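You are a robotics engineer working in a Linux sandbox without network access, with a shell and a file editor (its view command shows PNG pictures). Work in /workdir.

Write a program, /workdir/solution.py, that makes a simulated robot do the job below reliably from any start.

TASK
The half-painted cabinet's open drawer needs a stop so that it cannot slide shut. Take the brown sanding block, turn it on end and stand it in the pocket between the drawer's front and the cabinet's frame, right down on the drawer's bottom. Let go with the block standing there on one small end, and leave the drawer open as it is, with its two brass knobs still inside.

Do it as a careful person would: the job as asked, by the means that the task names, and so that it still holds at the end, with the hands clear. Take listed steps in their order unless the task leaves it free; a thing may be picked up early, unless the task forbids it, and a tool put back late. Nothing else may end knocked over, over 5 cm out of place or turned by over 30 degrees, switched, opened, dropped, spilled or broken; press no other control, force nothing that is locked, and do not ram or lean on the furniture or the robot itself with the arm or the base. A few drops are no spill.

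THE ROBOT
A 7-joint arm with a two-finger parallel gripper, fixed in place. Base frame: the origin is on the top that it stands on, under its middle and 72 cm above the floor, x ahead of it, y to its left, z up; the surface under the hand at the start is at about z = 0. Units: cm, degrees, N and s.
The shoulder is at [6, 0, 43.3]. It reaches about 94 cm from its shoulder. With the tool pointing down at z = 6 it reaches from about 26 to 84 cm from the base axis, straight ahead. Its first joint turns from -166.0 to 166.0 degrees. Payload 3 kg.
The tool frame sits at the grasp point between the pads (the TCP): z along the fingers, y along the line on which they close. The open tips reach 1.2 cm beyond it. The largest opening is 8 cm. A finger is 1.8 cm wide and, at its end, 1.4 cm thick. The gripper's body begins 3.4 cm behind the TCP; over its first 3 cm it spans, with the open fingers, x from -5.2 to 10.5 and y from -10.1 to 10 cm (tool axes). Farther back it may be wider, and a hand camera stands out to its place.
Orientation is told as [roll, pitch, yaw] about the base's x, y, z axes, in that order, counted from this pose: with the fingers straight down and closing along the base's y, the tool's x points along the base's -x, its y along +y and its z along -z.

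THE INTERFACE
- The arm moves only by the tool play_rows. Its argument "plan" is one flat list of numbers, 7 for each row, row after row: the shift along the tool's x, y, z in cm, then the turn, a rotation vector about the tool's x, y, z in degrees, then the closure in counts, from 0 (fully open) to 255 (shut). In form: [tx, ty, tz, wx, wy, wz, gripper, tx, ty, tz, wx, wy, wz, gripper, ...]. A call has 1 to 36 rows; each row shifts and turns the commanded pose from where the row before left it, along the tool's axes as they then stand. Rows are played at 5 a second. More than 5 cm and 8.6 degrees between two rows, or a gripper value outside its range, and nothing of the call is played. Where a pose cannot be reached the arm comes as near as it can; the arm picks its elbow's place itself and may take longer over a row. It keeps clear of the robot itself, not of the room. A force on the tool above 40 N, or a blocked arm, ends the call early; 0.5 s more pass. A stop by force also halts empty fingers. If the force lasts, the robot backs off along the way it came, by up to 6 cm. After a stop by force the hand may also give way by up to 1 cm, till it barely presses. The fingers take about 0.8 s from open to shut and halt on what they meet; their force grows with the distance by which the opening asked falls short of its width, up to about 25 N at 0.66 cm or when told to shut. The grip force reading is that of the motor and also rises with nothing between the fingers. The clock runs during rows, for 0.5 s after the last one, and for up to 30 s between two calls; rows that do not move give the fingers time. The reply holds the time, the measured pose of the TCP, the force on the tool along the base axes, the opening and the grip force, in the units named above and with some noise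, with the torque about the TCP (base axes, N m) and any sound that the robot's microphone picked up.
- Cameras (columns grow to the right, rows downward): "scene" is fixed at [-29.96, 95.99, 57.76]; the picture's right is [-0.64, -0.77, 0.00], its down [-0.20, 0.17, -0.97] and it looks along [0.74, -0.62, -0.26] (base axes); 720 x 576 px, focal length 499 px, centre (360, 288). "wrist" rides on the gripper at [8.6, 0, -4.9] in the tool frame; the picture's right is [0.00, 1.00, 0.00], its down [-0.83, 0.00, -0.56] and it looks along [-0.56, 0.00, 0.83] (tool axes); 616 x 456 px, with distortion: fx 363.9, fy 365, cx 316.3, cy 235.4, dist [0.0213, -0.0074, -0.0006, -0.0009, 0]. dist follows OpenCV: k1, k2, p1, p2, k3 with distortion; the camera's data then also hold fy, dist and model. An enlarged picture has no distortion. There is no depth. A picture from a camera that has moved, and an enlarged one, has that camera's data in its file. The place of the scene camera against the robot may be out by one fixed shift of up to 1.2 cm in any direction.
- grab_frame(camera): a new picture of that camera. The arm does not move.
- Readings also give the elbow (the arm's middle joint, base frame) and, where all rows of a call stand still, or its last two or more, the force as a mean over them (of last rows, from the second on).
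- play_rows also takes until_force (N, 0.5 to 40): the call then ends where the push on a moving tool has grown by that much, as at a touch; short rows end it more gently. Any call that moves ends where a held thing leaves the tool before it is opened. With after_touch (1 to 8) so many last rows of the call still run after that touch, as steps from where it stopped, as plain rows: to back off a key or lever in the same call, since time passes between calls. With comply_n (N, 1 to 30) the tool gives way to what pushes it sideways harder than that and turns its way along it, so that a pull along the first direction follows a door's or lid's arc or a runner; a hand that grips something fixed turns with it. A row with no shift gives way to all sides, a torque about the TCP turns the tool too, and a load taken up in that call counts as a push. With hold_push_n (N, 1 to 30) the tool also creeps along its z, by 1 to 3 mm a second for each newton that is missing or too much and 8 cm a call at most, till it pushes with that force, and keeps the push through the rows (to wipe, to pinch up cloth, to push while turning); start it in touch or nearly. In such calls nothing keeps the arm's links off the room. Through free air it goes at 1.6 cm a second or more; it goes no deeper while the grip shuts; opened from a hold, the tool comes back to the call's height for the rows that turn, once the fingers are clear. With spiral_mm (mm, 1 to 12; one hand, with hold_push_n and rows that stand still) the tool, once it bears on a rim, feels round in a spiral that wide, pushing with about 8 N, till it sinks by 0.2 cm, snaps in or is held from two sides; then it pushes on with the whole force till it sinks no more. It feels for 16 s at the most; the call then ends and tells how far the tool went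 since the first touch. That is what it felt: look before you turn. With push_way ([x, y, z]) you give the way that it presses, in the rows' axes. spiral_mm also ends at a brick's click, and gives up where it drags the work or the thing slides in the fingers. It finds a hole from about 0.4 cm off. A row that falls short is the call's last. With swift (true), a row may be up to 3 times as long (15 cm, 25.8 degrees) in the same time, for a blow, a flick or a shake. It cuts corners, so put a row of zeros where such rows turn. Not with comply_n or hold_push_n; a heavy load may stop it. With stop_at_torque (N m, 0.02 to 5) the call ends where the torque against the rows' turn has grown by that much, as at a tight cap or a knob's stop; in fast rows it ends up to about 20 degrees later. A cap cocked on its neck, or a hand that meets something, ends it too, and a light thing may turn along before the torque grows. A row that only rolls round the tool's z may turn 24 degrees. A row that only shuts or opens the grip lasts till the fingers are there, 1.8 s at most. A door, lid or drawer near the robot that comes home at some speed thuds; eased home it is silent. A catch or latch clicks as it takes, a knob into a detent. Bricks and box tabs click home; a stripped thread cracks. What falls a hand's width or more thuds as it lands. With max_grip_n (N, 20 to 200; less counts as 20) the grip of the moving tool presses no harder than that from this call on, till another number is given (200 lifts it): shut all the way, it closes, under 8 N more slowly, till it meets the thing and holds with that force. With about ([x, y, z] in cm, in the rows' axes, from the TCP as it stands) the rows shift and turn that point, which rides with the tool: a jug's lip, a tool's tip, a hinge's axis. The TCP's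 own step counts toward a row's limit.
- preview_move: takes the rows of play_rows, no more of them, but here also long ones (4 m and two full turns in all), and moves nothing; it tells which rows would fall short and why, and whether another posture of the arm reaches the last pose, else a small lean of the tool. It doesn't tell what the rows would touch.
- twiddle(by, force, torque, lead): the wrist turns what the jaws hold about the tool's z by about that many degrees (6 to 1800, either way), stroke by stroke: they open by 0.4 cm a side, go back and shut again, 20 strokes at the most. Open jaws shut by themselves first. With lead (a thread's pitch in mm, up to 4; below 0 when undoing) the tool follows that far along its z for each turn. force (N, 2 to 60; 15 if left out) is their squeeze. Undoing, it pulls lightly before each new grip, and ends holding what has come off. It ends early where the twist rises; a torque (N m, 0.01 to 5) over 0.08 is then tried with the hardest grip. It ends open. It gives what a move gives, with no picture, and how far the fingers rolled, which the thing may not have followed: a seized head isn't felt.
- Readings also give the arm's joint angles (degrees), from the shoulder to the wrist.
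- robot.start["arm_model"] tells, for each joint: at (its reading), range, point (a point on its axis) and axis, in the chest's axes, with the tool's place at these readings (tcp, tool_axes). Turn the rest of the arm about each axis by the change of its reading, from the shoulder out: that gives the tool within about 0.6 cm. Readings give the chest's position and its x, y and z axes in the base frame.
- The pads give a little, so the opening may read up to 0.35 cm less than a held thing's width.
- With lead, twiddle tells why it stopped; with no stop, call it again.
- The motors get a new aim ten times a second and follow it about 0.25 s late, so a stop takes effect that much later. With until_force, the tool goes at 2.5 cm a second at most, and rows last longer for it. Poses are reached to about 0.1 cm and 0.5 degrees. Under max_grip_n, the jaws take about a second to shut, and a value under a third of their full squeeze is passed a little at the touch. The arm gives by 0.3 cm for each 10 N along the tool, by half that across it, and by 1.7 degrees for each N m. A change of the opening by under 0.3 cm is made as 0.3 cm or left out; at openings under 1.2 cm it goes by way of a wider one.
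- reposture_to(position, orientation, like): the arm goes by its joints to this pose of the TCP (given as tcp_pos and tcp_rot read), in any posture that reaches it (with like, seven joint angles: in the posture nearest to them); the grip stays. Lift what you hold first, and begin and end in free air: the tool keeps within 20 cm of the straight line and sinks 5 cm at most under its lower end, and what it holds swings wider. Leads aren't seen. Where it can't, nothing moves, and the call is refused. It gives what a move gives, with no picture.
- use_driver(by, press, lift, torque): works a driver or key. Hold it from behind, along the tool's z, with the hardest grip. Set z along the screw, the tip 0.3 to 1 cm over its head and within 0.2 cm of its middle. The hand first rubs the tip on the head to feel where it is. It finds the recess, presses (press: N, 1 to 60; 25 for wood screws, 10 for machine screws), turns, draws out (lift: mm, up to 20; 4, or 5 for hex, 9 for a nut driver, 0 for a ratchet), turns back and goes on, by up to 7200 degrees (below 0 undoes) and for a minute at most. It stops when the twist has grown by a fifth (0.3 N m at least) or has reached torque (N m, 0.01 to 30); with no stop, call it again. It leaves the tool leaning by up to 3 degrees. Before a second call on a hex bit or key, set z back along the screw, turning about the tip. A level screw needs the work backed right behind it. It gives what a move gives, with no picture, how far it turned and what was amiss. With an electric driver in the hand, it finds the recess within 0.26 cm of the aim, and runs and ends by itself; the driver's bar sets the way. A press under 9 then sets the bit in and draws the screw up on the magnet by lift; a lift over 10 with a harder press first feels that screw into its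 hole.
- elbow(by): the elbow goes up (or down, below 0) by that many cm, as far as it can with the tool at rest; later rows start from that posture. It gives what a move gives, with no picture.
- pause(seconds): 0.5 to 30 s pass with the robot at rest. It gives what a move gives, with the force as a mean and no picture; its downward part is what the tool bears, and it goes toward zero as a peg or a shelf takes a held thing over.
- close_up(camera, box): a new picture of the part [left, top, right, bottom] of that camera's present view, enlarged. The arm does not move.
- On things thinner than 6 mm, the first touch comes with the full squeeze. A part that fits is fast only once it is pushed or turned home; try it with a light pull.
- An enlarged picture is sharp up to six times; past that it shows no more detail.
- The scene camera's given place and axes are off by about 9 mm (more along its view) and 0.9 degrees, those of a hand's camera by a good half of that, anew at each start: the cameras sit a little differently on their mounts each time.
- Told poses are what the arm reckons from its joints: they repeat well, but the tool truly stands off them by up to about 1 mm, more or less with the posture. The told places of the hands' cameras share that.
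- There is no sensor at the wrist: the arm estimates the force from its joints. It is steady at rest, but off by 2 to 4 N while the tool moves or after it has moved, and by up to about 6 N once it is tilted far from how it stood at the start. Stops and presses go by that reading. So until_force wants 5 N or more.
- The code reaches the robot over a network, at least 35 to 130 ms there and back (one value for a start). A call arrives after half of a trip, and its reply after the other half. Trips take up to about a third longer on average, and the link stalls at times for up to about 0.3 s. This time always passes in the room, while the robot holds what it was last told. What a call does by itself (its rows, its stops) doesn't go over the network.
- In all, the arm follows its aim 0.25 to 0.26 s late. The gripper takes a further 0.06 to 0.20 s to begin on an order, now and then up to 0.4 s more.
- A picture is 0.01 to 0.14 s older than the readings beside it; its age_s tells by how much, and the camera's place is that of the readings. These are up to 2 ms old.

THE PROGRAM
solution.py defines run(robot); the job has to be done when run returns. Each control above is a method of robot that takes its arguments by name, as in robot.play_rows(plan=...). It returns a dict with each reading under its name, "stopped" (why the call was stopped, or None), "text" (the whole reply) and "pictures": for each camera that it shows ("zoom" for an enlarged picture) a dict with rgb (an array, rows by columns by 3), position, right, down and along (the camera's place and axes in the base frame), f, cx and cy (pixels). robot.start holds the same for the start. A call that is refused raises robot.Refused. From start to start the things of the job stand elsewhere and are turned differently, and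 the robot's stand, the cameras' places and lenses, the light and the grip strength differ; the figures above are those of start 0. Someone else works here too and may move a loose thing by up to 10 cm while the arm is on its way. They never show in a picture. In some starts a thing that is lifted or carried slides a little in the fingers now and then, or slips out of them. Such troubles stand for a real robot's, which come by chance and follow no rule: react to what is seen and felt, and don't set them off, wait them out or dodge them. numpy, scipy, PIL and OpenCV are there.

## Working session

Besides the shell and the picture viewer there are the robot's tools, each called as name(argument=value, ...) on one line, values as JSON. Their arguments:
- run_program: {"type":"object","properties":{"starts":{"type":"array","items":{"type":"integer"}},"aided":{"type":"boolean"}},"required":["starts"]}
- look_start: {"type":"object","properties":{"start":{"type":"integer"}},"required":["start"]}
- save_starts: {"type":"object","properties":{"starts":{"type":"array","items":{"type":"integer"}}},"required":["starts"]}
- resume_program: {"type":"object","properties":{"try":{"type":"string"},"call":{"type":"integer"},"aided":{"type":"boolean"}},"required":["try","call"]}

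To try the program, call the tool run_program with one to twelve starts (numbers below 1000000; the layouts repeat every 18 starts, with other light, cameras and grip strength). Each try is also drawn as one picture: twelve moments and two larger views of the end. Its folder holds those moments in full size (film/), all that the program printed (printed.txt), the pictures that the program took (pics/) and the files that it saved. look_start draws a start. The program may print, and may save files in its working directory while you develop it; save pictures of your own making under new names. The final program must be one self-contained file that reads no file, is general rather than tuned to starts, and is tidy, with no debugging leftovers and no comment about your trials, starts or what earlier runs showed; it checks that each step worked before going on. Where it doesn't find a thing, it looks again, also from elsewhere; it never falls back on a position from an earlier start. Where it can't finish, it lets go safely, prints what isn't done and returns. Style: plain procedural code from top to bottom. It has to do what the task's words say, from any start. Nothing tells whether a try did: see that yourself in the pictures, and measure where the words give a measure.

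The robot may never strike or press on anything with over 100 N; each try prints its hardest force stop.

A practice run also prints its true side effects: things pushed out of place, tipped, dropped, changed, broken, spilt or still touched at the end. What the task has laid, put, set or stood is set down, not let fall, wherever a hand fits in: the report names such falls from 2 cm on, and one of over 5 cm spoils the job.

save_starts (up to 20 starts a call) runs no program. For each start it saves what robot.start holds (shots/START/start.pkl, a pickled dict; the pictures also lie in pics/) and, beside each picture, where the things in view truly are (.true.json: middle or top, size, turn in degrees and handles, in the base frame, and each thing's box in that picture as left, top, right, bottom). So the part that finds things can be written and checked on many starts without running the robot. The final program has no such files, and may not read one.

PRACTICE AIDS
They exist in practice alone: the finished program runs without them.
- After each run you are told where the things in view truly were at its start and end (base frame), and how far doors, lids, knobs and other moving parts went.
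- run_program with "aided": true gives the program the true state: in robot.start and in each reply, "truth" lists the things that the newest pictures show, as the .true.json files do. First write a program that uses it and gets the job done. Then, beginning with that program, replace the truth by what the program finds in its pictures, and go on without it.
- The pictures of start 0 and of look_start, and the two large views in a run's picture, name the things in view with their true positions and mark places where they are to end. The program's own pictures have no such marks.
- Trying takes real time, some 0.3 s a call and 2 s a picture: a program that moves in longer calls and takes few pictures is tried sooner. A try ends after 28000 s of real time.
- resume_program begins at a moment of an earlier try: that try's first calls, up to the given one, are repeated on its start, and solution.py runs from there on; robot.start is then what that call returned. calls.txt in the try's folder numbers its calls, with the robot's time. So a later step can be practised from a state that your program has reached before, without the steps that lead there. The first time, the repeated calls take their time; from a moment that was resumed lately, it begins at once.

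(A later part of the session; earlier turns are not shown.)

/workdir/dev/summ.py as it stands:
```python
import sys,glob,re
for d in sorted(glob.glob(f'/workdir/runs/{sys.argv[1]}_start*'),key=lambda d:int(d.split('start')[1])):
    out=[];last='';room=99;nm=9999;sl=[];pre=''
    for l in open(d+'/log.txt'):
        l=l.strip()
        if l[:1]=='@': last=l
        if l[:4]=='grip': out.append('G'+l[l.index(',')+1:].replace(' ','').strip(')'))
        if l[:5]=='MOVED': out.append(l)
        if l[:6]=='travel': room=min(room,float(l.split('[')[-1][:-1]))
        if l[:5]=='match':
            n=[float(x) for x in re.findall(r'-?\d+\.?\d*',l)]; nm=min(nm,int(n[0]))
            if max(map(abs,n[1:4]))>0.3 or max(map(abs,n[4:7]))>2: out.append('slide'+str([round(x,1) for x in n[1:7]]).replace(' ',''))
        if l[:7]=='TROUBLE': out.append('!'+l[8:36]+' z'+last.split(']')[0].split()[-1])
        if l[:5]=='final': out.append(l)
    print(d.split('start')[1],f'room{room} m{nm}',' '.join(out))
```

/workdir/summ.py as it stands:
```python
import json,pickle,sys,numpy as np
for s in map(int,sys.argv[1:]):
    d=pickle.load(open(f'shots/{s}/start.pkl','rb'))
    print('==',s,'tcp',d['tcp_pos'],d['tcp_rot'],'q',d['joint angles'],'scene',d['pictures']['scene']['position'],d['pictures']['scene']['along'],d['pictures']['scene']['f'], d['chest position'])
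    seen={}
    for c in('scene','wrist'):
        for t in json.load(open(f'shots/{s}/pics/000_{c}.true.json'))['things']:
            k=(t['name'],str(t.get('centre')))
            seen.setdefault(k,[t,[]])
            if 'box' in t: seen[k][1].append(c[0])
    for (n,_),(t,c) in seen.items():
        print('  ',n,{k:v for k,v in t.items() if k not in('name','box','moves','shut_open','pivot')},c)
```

run_program(starts=[1,2,3,4,5,6,7,8,9], aided=true)

```text
start 1: the program ran to its end; ended at 199 s after 127 calls; force stops 0; side effects: none; picture: runs/012_start1/film.png
truly, at the start (base frame, cm): sanding block middle [52.8, -40.7, 1.5], turned 150.0 degrees; drawer top [25.2, -46.5, 42.4], turned 180.0 degrees; wet paint brush middle [12.7, -54.6, 53.7], turned 1.0 degrees; cabinet drawer middle [25.2, -45.7, 45.1], slid to 13.0 (shut 0.0, open 13.0); brass drop pull middle [25.1, -36.0, 44.4], turned to 0.0 degrees (shut 0.0, open 150.0); spare brass knob middle [15.0, -45.0, 43.7], turned 180.0 degrees; spare brass knob middle [36.0, -45.0, 43.7], turned 180.0 degrees; mirrored cabinet middle [25.2, -61.5, 34.1], turned 180.0 degrees; mirror door middle [25.2, -52.9, 25.1], turned to 0.0 degrees (shut 0.0, open 120.0)
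truly, at the end (base frame, cm): sanding block middle [25.1, -46.7, 47.9], turned -90.0 degrees; drawer top [25.2, -46.5, 42.4], turned 180.0 degrees; cabinet drawer middle [25.2, -45.7, 45.1], slid to 13.0 (shut 0.0, open 13.0); wet paint brush middle [12.7, -54.6, 53.7], turned 1.0 degrees; brass drop pull middle [25.1, -36.0, 44.4], turned to 0.0 degrees (shut 0.0, open 150.0); spare brass knob middle [15.0, -45.0, 43.7], turned 180.0 degrees; spare brass knob middle [36.0, -45.0, 43.7], turned 180.0 degrees; mirrored cabinet middle [25.2, -61.5, 34.1], turned 180.0 degrees; mirror door middle [25.2, -52.9, 25.1], turned to 0.0 degrees (shut 0.0, open 120.0)
truly, parts that move: cabinet drawer slides from 0 (shut) to 130 (open) mm: 130 at the start, 130 to 130 on the way, 130 at the end; brass drop pull turns from 0 (shut) to 150 (open) degrees: 0 at the start, 0 to 0 on the way, 0 at the end; mirror door turns from 0 (shut) to 120 (open) degrees: 0 at the start, 0 to 0 on the way, 0 at the end; desk fan speed dial turns from 0 (shut) to 120 (open) degrees: 0 at the start, 0 to 0 on the way, 0 at the end
Trying again: the block is not where it was.
Done.

start 2: the program ran to its end; ended at 149 s after 98 calls; force stops 0; side effects: none; picture: runs/012_start2/film.png
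truly, at the start (base frame, cm): sanding block middle [74.6, 14.6, 1.5], turned 110.0 degrees; drawer top [54.3, -11.5, 42.4], turned -135.0 degrees; wet paint brush middle [51.1, -26.1, 53.7], turned 46.0 degrees; spare brass knob middle [46.0, -17.7, 43.7], turned -135.0 degrees; brass drop pull middle [46.7, -4.1, 44.4], turned to 0.0 degrees (shut 0.0, open 150.0); cabinet drawer middle [53.7, -10.9, 45.1], slid to 13.0 (shut 0.0, open 13.0); spare brass knob middle [60.8, -2.8, 43.7], turned -135.0 degrees; mirrored cabinet middle [64.9, -22.1, 34.1], turned -135.0 degrees
truly, at the end (base frame, cm): sanding block middle [54.6, -11.8, 47.9], turned 135.0 degrees; drawer top [54.3, -11.5, 42.4], turned -135.0 degrees; cabinet drawer middle [53.7, -10.9, 45.1], slid to 13.0 (shut 0.0, open 13.0); wet paint brush middle [51.1, -26.1, 53.7], turned 46.0 degrees; brass drop pull middle [46.7, -4.1, 44.4], turned to -0.0 degrees (shut 0.0, open 150.0); spare brass knob middle [46.0, -17.7, 43.7], turned -135.0 degrees; spare brass knob middle [60.8, -2.8, 43.7], turned -135.0 degrees; mirrored cabinet middle [64.9, -22.1, 34.1], turned -135.0 degrees; mirror door middle [58.7, -16.1, 25.1], turned to 0.0 degrees (shut 0.0, open 120.0)
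truly, parts that move: brass drop pull turns from 0 (shut) to 150 (open) degrees: 0 at the start, 0 to 0 on the way, -0 at the end; cabinet drawer slides from 0 (shut) to 130 (open) mm: 130 at the start, 130 to 130 on the way, 130 at the end; mirror door turns from 0 (shut) to 120 (open) degrees: 0 at the start, 0 to 0 on the way, 0 at the end; desk fan speed dial turns from 0 (shut) to 120 (open) degrees: 0 at the start, 0 to 0 on the way, 0 at the end; desk fan vanes turns from 0 (shut) to 180 (open) degrees: 0 at the start, 0 to 0 on the way, 0 at the end
Trying again: the block is not where it was.
Done.

start 3: the program ran to its end; ended at 133 s after 85 calls; force stops 0; side effects: none; picture: runs/012_start3/film.png
truly, at the start (base frame, cm): sanding block middle [39.4, 59.7, 1.5], turned -48.0 degrees; brass drop pull middle [36.0, 30.1, 44.4], turned to 0.0 degrees (shut 0.0, open 150.0)
truly, at the end (base frame, cm): sanding block middle [46.6, 30.2, 47.9], turned 0.0 degrees; drawer top [46.5, 30.2, 42.4], turned -90.0 degrees; cabinet drawer middle [45.7, 30.2, 45.1], slid to 13.0 (shut 0.0, open 13.0); wet paint brush middle [54.6, 17.7, 53.7], turned 91.0 degrees; brass drop pull middle [36.0, 30.1, 44.4], turned to 0.0 degrees (shut 0.0, open 150.0); spare brass knob middle [45.0, 20.0, 43.7], turned -90.0 degrees; spare brass knob middle [45.0, 41.0, 43.7], turned -90.0 degrees; mirrored cabinet middle [61.5, 30.2, 34.1], turned -90.0 degrees; mirror door middle [52.9, 30.2, 25.1], turned to 0.0 degrees (shut 0.0, open 120.0)
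truly, parts that move: brass drop pull turns from 0 (shut) to 150 (open) degrees: 0 at the start, 0 to 0 on the way, 0 at the end; cabinet drawer slides from 0 (shut) to 130 (open) mm: 130 at the start, 130 to 130 on the way, 130 at the end; mirror door turns from 0 (shut) to 120 (open) degrees: 0 at the start, 0 to 0 on the way, 0 at the end
Done.

start 4: the program ran to its end; ended at 275 s after 227 calls; force stops 0; side effects: none; picture: runs/012_start4/film.png
truly, at the start (base frame, cm): sanding block middle [36.0, 49.1, 1.5], turned -156.0 degrees; wet paint brush middle [54.6, 12.7, 53.7], turned 91.0 degrees; spare brass knob middle [45.0, 15.0, 43.7], turned -90.0 degrees; cabinet drawer middle [45.7, 25.2, 45.1], slid to 13.0 (shut 0.0, open 13.0); brass drop pull middle [36.0, 25.1, 44.4], turned to 0.0 degrees (shut 0.0, open 150.0); mirrored cabinet middle [61.5, 25.2, 34.1], turned -90.0 degrees
truly, at the end (base frame, cm): sanding block middle [47.8, 49.6, 3.1], turned 132.0 degrees; cabinet drawer middle [45.7, 25.2, 45.1], slid to 13.0 (shut 0.0, open 13.0); brass drop pull middle [36.0, 25.1, 44.4], turned to 0.0 degrees (shut 0.0, open 150.0)
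truly, parts that move: cabinet drawer slides from 0 (shut) to 130 (open) mm: 130 at the start, 130 to 130 on the way, 130 at the end; brass drop pull turns from 0 (shut) to 150 (open) degrees: 0 at the start, 0 to 0 on the way, 0 at the end; mirror door turns from 0 (shut) to 120 (open) degrees: 0 at the start, 0 to 0 on the way, 0 at the end; water mister trigger turns from 0 (shut) to 20 (open) degrees: -0 at the start, -0 to -0 on the way, -0 at the end
Trying again: the hand was stopped as it rose (stopped in row 6: the h
Trying again: the arm was stopped on its way (the held thing left the 
Trying again: the block is no longer in sight.
Trying again: the block is no longer in sight.
Trying again: the block is no longer in sight.
Trying again: the block is no longer in sight.
Trying again: the block is no longer in sight.
Trying again: the block is no longer in sight.
Trying again: the block is no longer in sight.
Not done.

start 5: the program ran to its end; ended at 323 s after 211 calls; force stops 0; side effects: none; picture: runs/012_start5/film.png
truly, at the start (base frame, cm): sanding block middle [53.7, 4.7, 1.5], turned 121.0 degrees
truly, at the end (base frame, cm): sanding block middle [45.7, 1.5, 5.5], turned -173.0 degrees; teal paint jar lid middle [42.4, -10.6, 0.7], turned -45.0 degrees; teal paint jar middle [58.0, -9.9, 4.4], turned -65.0 degrees; brush water tub middle [24.7, 10.6, 5.0], turned -45.0 degrees; narrow paint brush middle [32.5, 22.9, 0.5], turned -49.0 degrees; black rag middle [62.0, -30.8, 1.4], its own corners [[63.4, -28.7, 0.1], [59.9, -24.3, 0.1], [54.3, -34.0, 0.2], [69.2, -37.5, 0.1]], 42% lying open; pink rag middle [71.0, -27.7, 1.4], its own corners [[72.5, -29.8, 0.1], [69.5, -34.4, 0.1], [63.0, -25.3, 0.2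], [77.6, -20.4, 0.1]], 42% lying open; cabinet drawer middle [74.5, -9.9, 45.1], slid to 13.0 (shut 0.0, open 13.0); mirrored cabinet middle [85.8, 1.3, 34.1], turned -45.0 degrees
truly, parts that move: cabinet drawer slides from 0 (shut) to 130 (open) mm: 130 at the start, 130 to 130 on the way, 130 at the end; brass drop pull turns from 0 (shut) to 150 (open) degrees: 0 at the start, 0 to 0 on the way, 0 at the end; desk fan vanes turns from 0 (shut) to 180 (open) degrees: 0 at the start, 0 to 0 on the way, 0 at the end; mirror door turns from 0 (shut) to 120 (open) degrees: 0 at the start, 0 to 0 on the way, 0 at the end
Trying again: the hand was stopped as it rose (stopped in row 6: the h
Trying again: the block is not where it was.
Trying again: the block is not where it was.
Trying again: the block is not where it was.
Trying again: the block is not where it was.
Trying again: the block is not where it was.
Trying again: the block is not where it was.
Trying again: the block is not where it was.
Not done.

start 6: the program ran to its end; ended at 172 s after 112 calls; force stops 0; side effects: none; picture: runs/012_start6/film.png
truly, at the start (base frame, cm): sanding block middle [66.6, 9.8, 1.5], turned -175.0 degrees; brass drop pull middle [43.2, -7.7, 44.4], turned to 0.0 degrees (shut 0.0, open 150.0); cabinet drawer middle [50.1, -14.4, 45.1], slid to 13.0 (shut 0.0, open 13.0); wet paint brush middle [47.6, -29.6, 53.7], turned 46.0 degrees
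truly, at the end (base frame, cm): sanding block middle [50.9, -15.2, 47.9], turned 135.0 degrees; drawer top [50.7, -15.0, 42.4], turned -135.0 degrees; cabinet drawer middle [50.1, -14.4, 45.1], slid to 13.0 (shut 0.0, open 13.0); wet paint brush middle [47.6, -29.6, 53.7], turned 46.0 degrees; brass drop pull middle [43.2, -7.7, 44.4], turned to 0.0 degrees (shut 0.0, open 150.0); spare brass knob middle [42.4, -21.2, 43.7], turned -135.0 degrees; spare brass knob middle [57.3, -6.4, 43.7], turned -135.0 degrees; mirrored cabinet middle [61.3, -25.7, 34.1], turned -135.0 degrees; mirror door middle [55.2, -19.6, 25.1], turned to 0.0 degrees (shut 0.0, open 120.0)
truly, parts that move: brass drop pull turns from 0 (shut) to 150 (open) degrees: 0 at the start, 0 to 0 on the way, 0 at the end; cabinet drawer slides from 0 (shut) to 130 (open) mm: 130 at the start, 130 to 130 on the way, 130 at the end; mirror door turns from 0 (shut) to 120 (open) degrees: 0 at the start, 0 to 0 on the way, 0 at the end
Done.

start 7: the program ran to its end; ended at 420 s after 269 calls; force stops 0; side effects: none; picture: runs/012_start7/film.png
truly, at the start (base frame, cm): sanding block middle [74.7, 14.2, 1.5], turned 9.0 degrees; drawer top [54.3, -11.5, 42.4], turned -135.0 degrees; brass drop pull middle [46.7, -4.1, 44.4], turned to 0.0 degrees (shut 0.0, open 150.0); cabinet drawer middle [53.7, -10.9, 45.1], slid to 13.0 (shut 0.0, open 13.0); spare brass knob middle [60.8, -2.8, 43.7], turned -135.0 degrees; spare brass knob middle [46.0, -17.7, 43.7], turned -135.0 degrees; wet paint brush middle [51.1, -26.1, 53.7], turned 46.0 degrees; mirrored cabinet middle [64.9, -22.1, 34.1], turned -135.0 degrees; mirror door middle [58.7, -16.1, 25.1], turned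 to 0.0 degrees (shut 0.0, open 120.0)
truly, at the end (base frame, cm): sanding block middle [54.5, -11.7, 47.9], turned -45.0 degrees; drawer top [54.3, -11.5, 42.4], turned -135.0 degrees; cabinet drawer middle [53.7, -10.9, 45.1], slid to 13.0 (shut 0.0, open 13.0); wet paint brush middle [51.1, -26.1, 53.7], turned 46.0 degrees; brass drop pull middle [46.7, -4.1, 44.4], turned to 0.0 degrees (shut 0.0, open 150.0); spare brass knob middle [46.0, -17.7, 43.7], turned -135.0 degrees; spare brass knob middle [60.8, -2.8, 43.7], turned -135.0 degrees; mirrored cabinet middle [64.9, -22.1, 34.1], turned -135.0 degrees; mirror door middle [58.7, -16.1, 25.1], turned to 0.0 degrees (shut 0.0, open 120.0)
truly, parts that move: brass drop pull turns from 0 (shut) to 150 (open) degrees: 0 at the start, 0 to 0 on the way, 0 at the end; cabinet drawer slides from 0 (shut) to 130 (open) mm: 130 at the start, 130 to 130 on the way, 130 at the end; mirror door turns from 0 (shut) to 120 (open) degrees: 0 at the start, 0 to 0 on the way, 0 at the end; desk fan speed dial turns from 0 (shut) to 120 (open) degrees: 0 at the start, 0 to 0 on the way, 0 at the end
Trying again: the hand was stopped as it rose (stopped in row 5: the h
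Trying again: the hand was stopped as it rose (stopped in row 6: the h
Trying again: the hand was stopped as it rose (stopped in row 4: the h
Trying again: the block has slipped out of the fingers.
Done.

start 8: the program ran to its end; ended at 175 s after 105 calls; force stops 0; side effects: none; picture: runs/012_start8/film.png
truly, at the start (base frame, cm): sanding block middle [68.8, 7.6, 1.5], turned 10.0 degrees; brass drop pull middle [43.2, -7.7, 44.4], turned to 0.0 degrees (shut 0.0, open 150.0); cabinet drawer middle [50.1, -14.4, 45.1], slid to 13.0 (shut 0.0, open 13.0); wet paint brush middle [47.6, -29.6, 53.7], turned 46.0 degrees
truly, at the end (base frame, cm): sanding block middle [50.8, -15.2, 47.9], turned 135.0 degrees; drawer top [50.7, -15.0, 42.4], turned -135.0 degrees; cabinet drawer middle [50.1, -14.4, 45.1], slid to 13.0 (shut 0.0, open 13.0); wet paint brush middle [47.6, -29.6, 53.7], turned 46.0 degrees; brass drop pull middle [43.2, -7.7, 44.4], turned to 0.0 degrees (shut 0.0, open 150.0); spare brass knob middle [42.4, -21.2, 43.7], turned -135.0 degrees; spare brass knob middle [57.3, -6.4, 43.7], turned -135.0 degrees; mirrored cabinet middle [61.3, -25.7, 34.1], turned -135.0 degrees; mirror door middle [55.2, -19.6, 25.1], turned to 0.0 degrees (shut 0.0, open 120.0)
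truly, parts that move: brass drop pull turns from 0 (shut) to 150 (open) degrees: 0 at the start, 0 to 0 on the way, 0 at the end; cabinet drawer slides from 0 (shut) to 130 (open) mm: 130 at the start, 130 to 130 on the way, 130 at the end; mirror door turns from 0 (shut) to 120 (open) degrees: 0 at the start, 0 to 0 on the way, 0 at the end; desk fan vanes turns from 0 (shut) to 180 (open) degrees: 0 at the start, 0 to 0 on the way, 0 at the end; desk fan speed dial turns from 0 (shut) to 120 (open) degrees: 0 at the start, 0 to 0 on the way, 0 at the end
Trying again: the block is not where it was.
Done.

start 9: the program ran to its end; ended at 216 s after 139 calls; force stops 0; side effects: none; picture: runs/012_start9/film.png
truly, at the start (base frame, cm): sanding block middle [40.8, -34.5, 1.5], turned -39.0 degrees; brass drop pull middle [36.0, -59.9, 44.4], turned to 0.0 degrees (shut 0.0, open 150.0)
truly, at the end (base frame, cm): sanding block middle [46.7, -57.8, 47.9], turned 0.0 degrees; drawer top [46.5, -59.8, 42.4], turned -90.0 degrees; cabinet drawer middle [45.6, -59.8, 45.1], slid to 13.0 (shut 0.0, open 13.0); wet paint brush middle [54.6, -72.3, 53.7], turned 91.0 degrees; spare brass knob middle [45.0, -49.0, 43.7], turned -90.0 degrees; brass drop pull middle [36.0, -59.9, 44.4], turned to 0.0 degrees (shut 0.0, open 150.0); spare brass knob middle [45.0, -70.0, 43.7], turned -90.0 degrees; mirrored cabinet middle [61.5, -59.8, 34.1], turned -90.0 degrees; mirror door middle [52.9, -59.8, 25.1], turned to 0.0 degrees (shut 0.0, open 120.0)
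truly, parts that move: brass drop pull turns from 0 (shut) to 150 (open) degrees: 0 at the start, 0 to 0 on the way, 0 at the end; cabinet drawer slides from 0 (shut) to 130 (open) mm: 130 at the start, 130 to 130 on the way, 130 at the end; desk fan vanes turns from 0 (shut) to 180 (open) degrees: 0 at the start, 0 to 0 on the way, 0 at the end; mirror door turns from 0 (shut) to 120 (open) degrees: 0 at the start, 0 to 0 on the way, 0 at the end; water mister trigger turns from 0 (shut) to 20 (open) degrees: -0 at the start, -0 to -0 on the way, -0 at the end; desk fan speed dial turns from 0 (shut) to 120 (open) degrees: 0 at the start, 0 to 0 on the way, 0 at the end
Trying again: the block is not where it was.
Done.
```

```bash
cd /workdir/dev && python summ.py 012
```

```text
1 room1.9 m187 G18,0,2.4 !the block is not where it wa z9.41 G0,180,2.0 slide[-0.0,0.0,0.3,-0.5,0.2,-0.0] G40,180,2.7 G12,0,2.4 final -5.6 -0.08 48.09 0.0
2 room3.2 m127 G0,180,2.0 !the block is not where it wa z9.4 G40,180,2.7 G12,0,2.4 final -5.44 -0.02 48.14 0.0
3 room3.3 m104 G35,180,2.7 G12,0,2.4 final -5.6 -0.03 48.03 0.1
4 room0.4 m109 G40,180,2.7 !the hand was stopped as it r z9.49 G18,0,2.4 !the arm was stopped on its w z14.78 !the block is no longer in si z47.2 !the block is no longer in si z47.24 !the block is no longer in si z47.19 !the block is no longer in si z47.19 !the block is no longer in si z47.23 !the block is no longer in si z47.22 !the block is no longer in si z47.22
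5 room2.8 m221 G40,180,2.7 !the hand was stopped as it r z9.37 G45,180,2.7 !the block is not where it wa z6.37 G40,180,2.7 G12,0,2.4 !the block is not where it wa z16.12 G12,0,2.4 !the block is not where it wa z16.11 G12,0,2.4 !the block is not where it wa z16.1 G12,0,2.4 !the block is not where it wa z16.07 G12,0,2.4 !the block is not where it wa z16.06 G12,0,2.4 !the block is not where it wa z16.12
6 room2.7 m62 G0,180,2.0 slide[-0.0,-0.0,0.5,-0.3,-0.1,0.0] G40,180,2.7 G12,0,2.4 final -5.53 -0.02 48.08 0.1
7 room0.3 m62 G0,180,5.0 !the hand was stopped as it r z9.39 G0,180,2.0 slide[0.1,-0.0,0.4,0.1,0.1,0.0] G45,180,2.7 !the hand was stopped as it r z9.45 G40,180,2.7 !the hand was stopped as it r z6.73 G40,180,2.7 G12,0,2.4 !the block has slipped out of z16.0 G18,0,2.4 G12,0,2.4 final -5.38 0.01 48.09 0.1
8 room2.3 m21 G18,0,2.4 !the block is not where it wa z9.35 G35,180,2.7 slide[-168.6,199.6,-310.9,27.2,-62.2,-22.3] G12,0,2.4 final -5.51 -0.01 48.16 0.1
9 room2.4 m187 G18,0,2.4 !the block is not where it wa z9.4 G0,180,2.0 slide[-0.0,0.1,0.4,-0.1,-0.2,-0.0] G45,180,2.7 G12,0,2.4 final -5.44 1.97 48.07 0.4
```

```bash
cd /workdir/runs; for s in 1 2 8 9 5 7 4; do echo $s $(grep TRUTH 012_start$s/log.txt | awk '$7=="[0.0,"||$7=="[-0.0,"' | cut -d' ' -f2-5 | uniq | head -7); done; grep -B12 -m1 'TROUBLE the arm' 012_start4/log.txt | cut -c1-140; grep -B9 -m1 'no longer' 012_start4/log.txt | cut -c1-140 | grep -v travel; echo; grep -B6 -m2 'not where' 012_start5/log.txt | cut -c1-140
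```

```text
1 [52.8, -40.7, 1.5] 150.0 [50.2, -49.2, 1.5] 148.0 [50.3, -49.2, 1.5] 148.0 [47.2, -43.2, 1.5] -160.0 [47.3, -43.2, 1.5] -160.0 [47.2, -43.1, 1.5] -160.0 [56.3, -49.0, 5.5] 88.0
2 [74.6, 14.6, 1.5] 110.0 [70.2, 10.7, 1.5] 108.0 [76.3, 13.7, 5.5] -91.0 [76.3, 13.7, 5.5] 50.0 [76.2, 13.6, 5.5] -99.0
8 [68.8, 7.6, 1.5] 10.0 [65.0, 14.1, 1.5] 11.0 [65.0, 14.0, 1.5] 11.0 [65.0, 19.7, 5.5] -96.0 [65.0, 19.7, 5.5] 95.0 [65.2, 19.7, 5.5] 132.0
9 [40.8, -34.5, 1.5] -39.0 [33.1, -29.8, 1.5] -40.0 [33.1, -29.9, 1.5] -39.0 [48.1, -32.9, 1.5] -119.0 [47.8, -33.0, 5.5] 119.0 [47.8, -32.9, 5.5] -60.0 [47.9, -32.9, 5.5] 9.0
5 [53.7, 4.7, 1.5] 121.0 [53.6, 4.9, 1.5] 121.0 [45.8, 1.6, 1.5] 121.0 [45.8, 1.5, 1.5] 121.0 [45.7, 1.5, 5.5] 163.0 [45.7, 1.5, 5.5] -173.0
7 [74.7, 14.2, 1.5] 9.0 [74.7, 14.1, 1.5] 9.0 [75.4, 14.4, 1.5] 9.0 [81.7, 5.3, 1.5] 120.0 [81.7, 5.2, 1.5] 120.0 [81.8, 5.2, 1.5] 119.0 [81.7, 5.6, 1.5] 120.0
4 [36.0, 49.1, 1.5] -156.0 [36.3, 49.2, 1.5] -156.0 [36.2, 49.2, 1.5] -156.0 [47.8, 49.6, 3.1] 132.0
TRUTH [36.2, 49.2, 1.5] -156.0 0 [0.0, 3.0]
held [-2.83  0.02  1.35]
marks {(0, -1): 186}
glide [39.15 50.52  9.41] [  -0.1  -17.9 -156. ] {}
   @ 107.9 [39.19, 50.55, 9.36] [-0.1, -17.9, -156.0] [0.9, 0.1, -0.2] 6.16 44.1 None []
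   @ 109.0 [39.19, 50.56, 9.45] [-0.1, -17.9, -156.0] [0.6, 0.7, -1.0] 6.16 43.9 None []
TRUTH [36.3, 49.3, 9.0] -156.0 0 [7.5, 10.5]
match 109 [-0.01  0.03 -0.    0.05  0.17  0.24] 0.19
hold [-2.82  0.03  1.34] block [36.37 49.27  9.04] tilt 0.2
go a free spot of the bench 15 44 [2.4 7. ] 4
   @ 112.1 [39.57, 57.12, 14.78] [20.8, 7.9, -168.3] [-0.3, -0.3, -2.2] 0.56 0.0 the held thing left the tool; the commanded pose is now the
travel [  72.   49.  -10.   88.  -13.   57. -117.] dev 2.6 elbow [[0.7 0.3]] room [7.6]
TROUBLE the arm was stopped on its way (the held thing left the tool; the commanded pose is now the measured one)
   @ 135.3 [37.72, 58.28, 47.2] [21.8, 22.6, -141.3] [0.8, 0.5, 0.4] 7.96 0.1 None []
TRUTH [47.8, 49.6, 3.1] 132.0 90 [0.0, 6.2]
   @ 136.7 [41.2, 64.31, 47.18] [21.8, 22.5, -141.3] [1.8, -0.2, 0.2] 7.96 0.0 None []
   @ 137.8 [41.18, 64.29, 47.2] [21.8, 22.6, -141.3] [1.8, 0.1, -0.1] 7.96 0.0 None []
TRUTH [47.8, 49.6, 3.1] 132.0 90 [0.0, 6.2]
refine 1 [47.94 49.48 42.22] 37 37 0.017
refine 1 [47.94 49.49 42.2 ] 37 37 0.017
refine 0 [46.24 68.36 94.05] 18 39 0.022
TROUBLE the block is no longer in sight

glide [52.19  7.28  6.4 ] [  0.   45.  120.8] {'until_force': 9}
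   @ 103.6 [52.25, 7.26, 6.38] [0.0, 45.1, 120.8] [-0.3, -1.0, 1.1] 7.96 0.0 None []
   @ 104.7 [52.23, 7.25, 6.37] [0.0, 45.1, 120.8] [-0.4, -1.0, 1.2] 7.96 0.1 None []
TRUTH [45.8, 1.6, 1.5] 121.0 0 [0.0, 3.0]
refine 2 [ 45.22  -1.67 211.48] 29 33 0.046
adjust 3 [  2.    45.21  -1.67 211.72] [-0.53  0.56 -0.86  0.15 -0.49 -0.3 ] 0.05
TROUBLE the block is not where it was
--
travel [   5.   14.   -2.  148.   -6.   30. -192.] dev 0.3 elbow [[0.1 0.1]] room [4.1]
grip (0, 12, 0, 2.4)
   @ 190.0 [45.79, 1.53, 16.12] [0.1, -11.9, -159.8] [0.6, -0.6, -0.4] 8.0 0.1 None []
TRUTH [45.7, 1.5, 5.5] -173.0 90 [0.0, 11.0]
refine 0 [ 45.68   1.52 -69.33] 76 76 0.017
refine 0 [ 45.69   1.52 -69.4 ] 76 76 0.017
TROUBLE the block is not where it was
```

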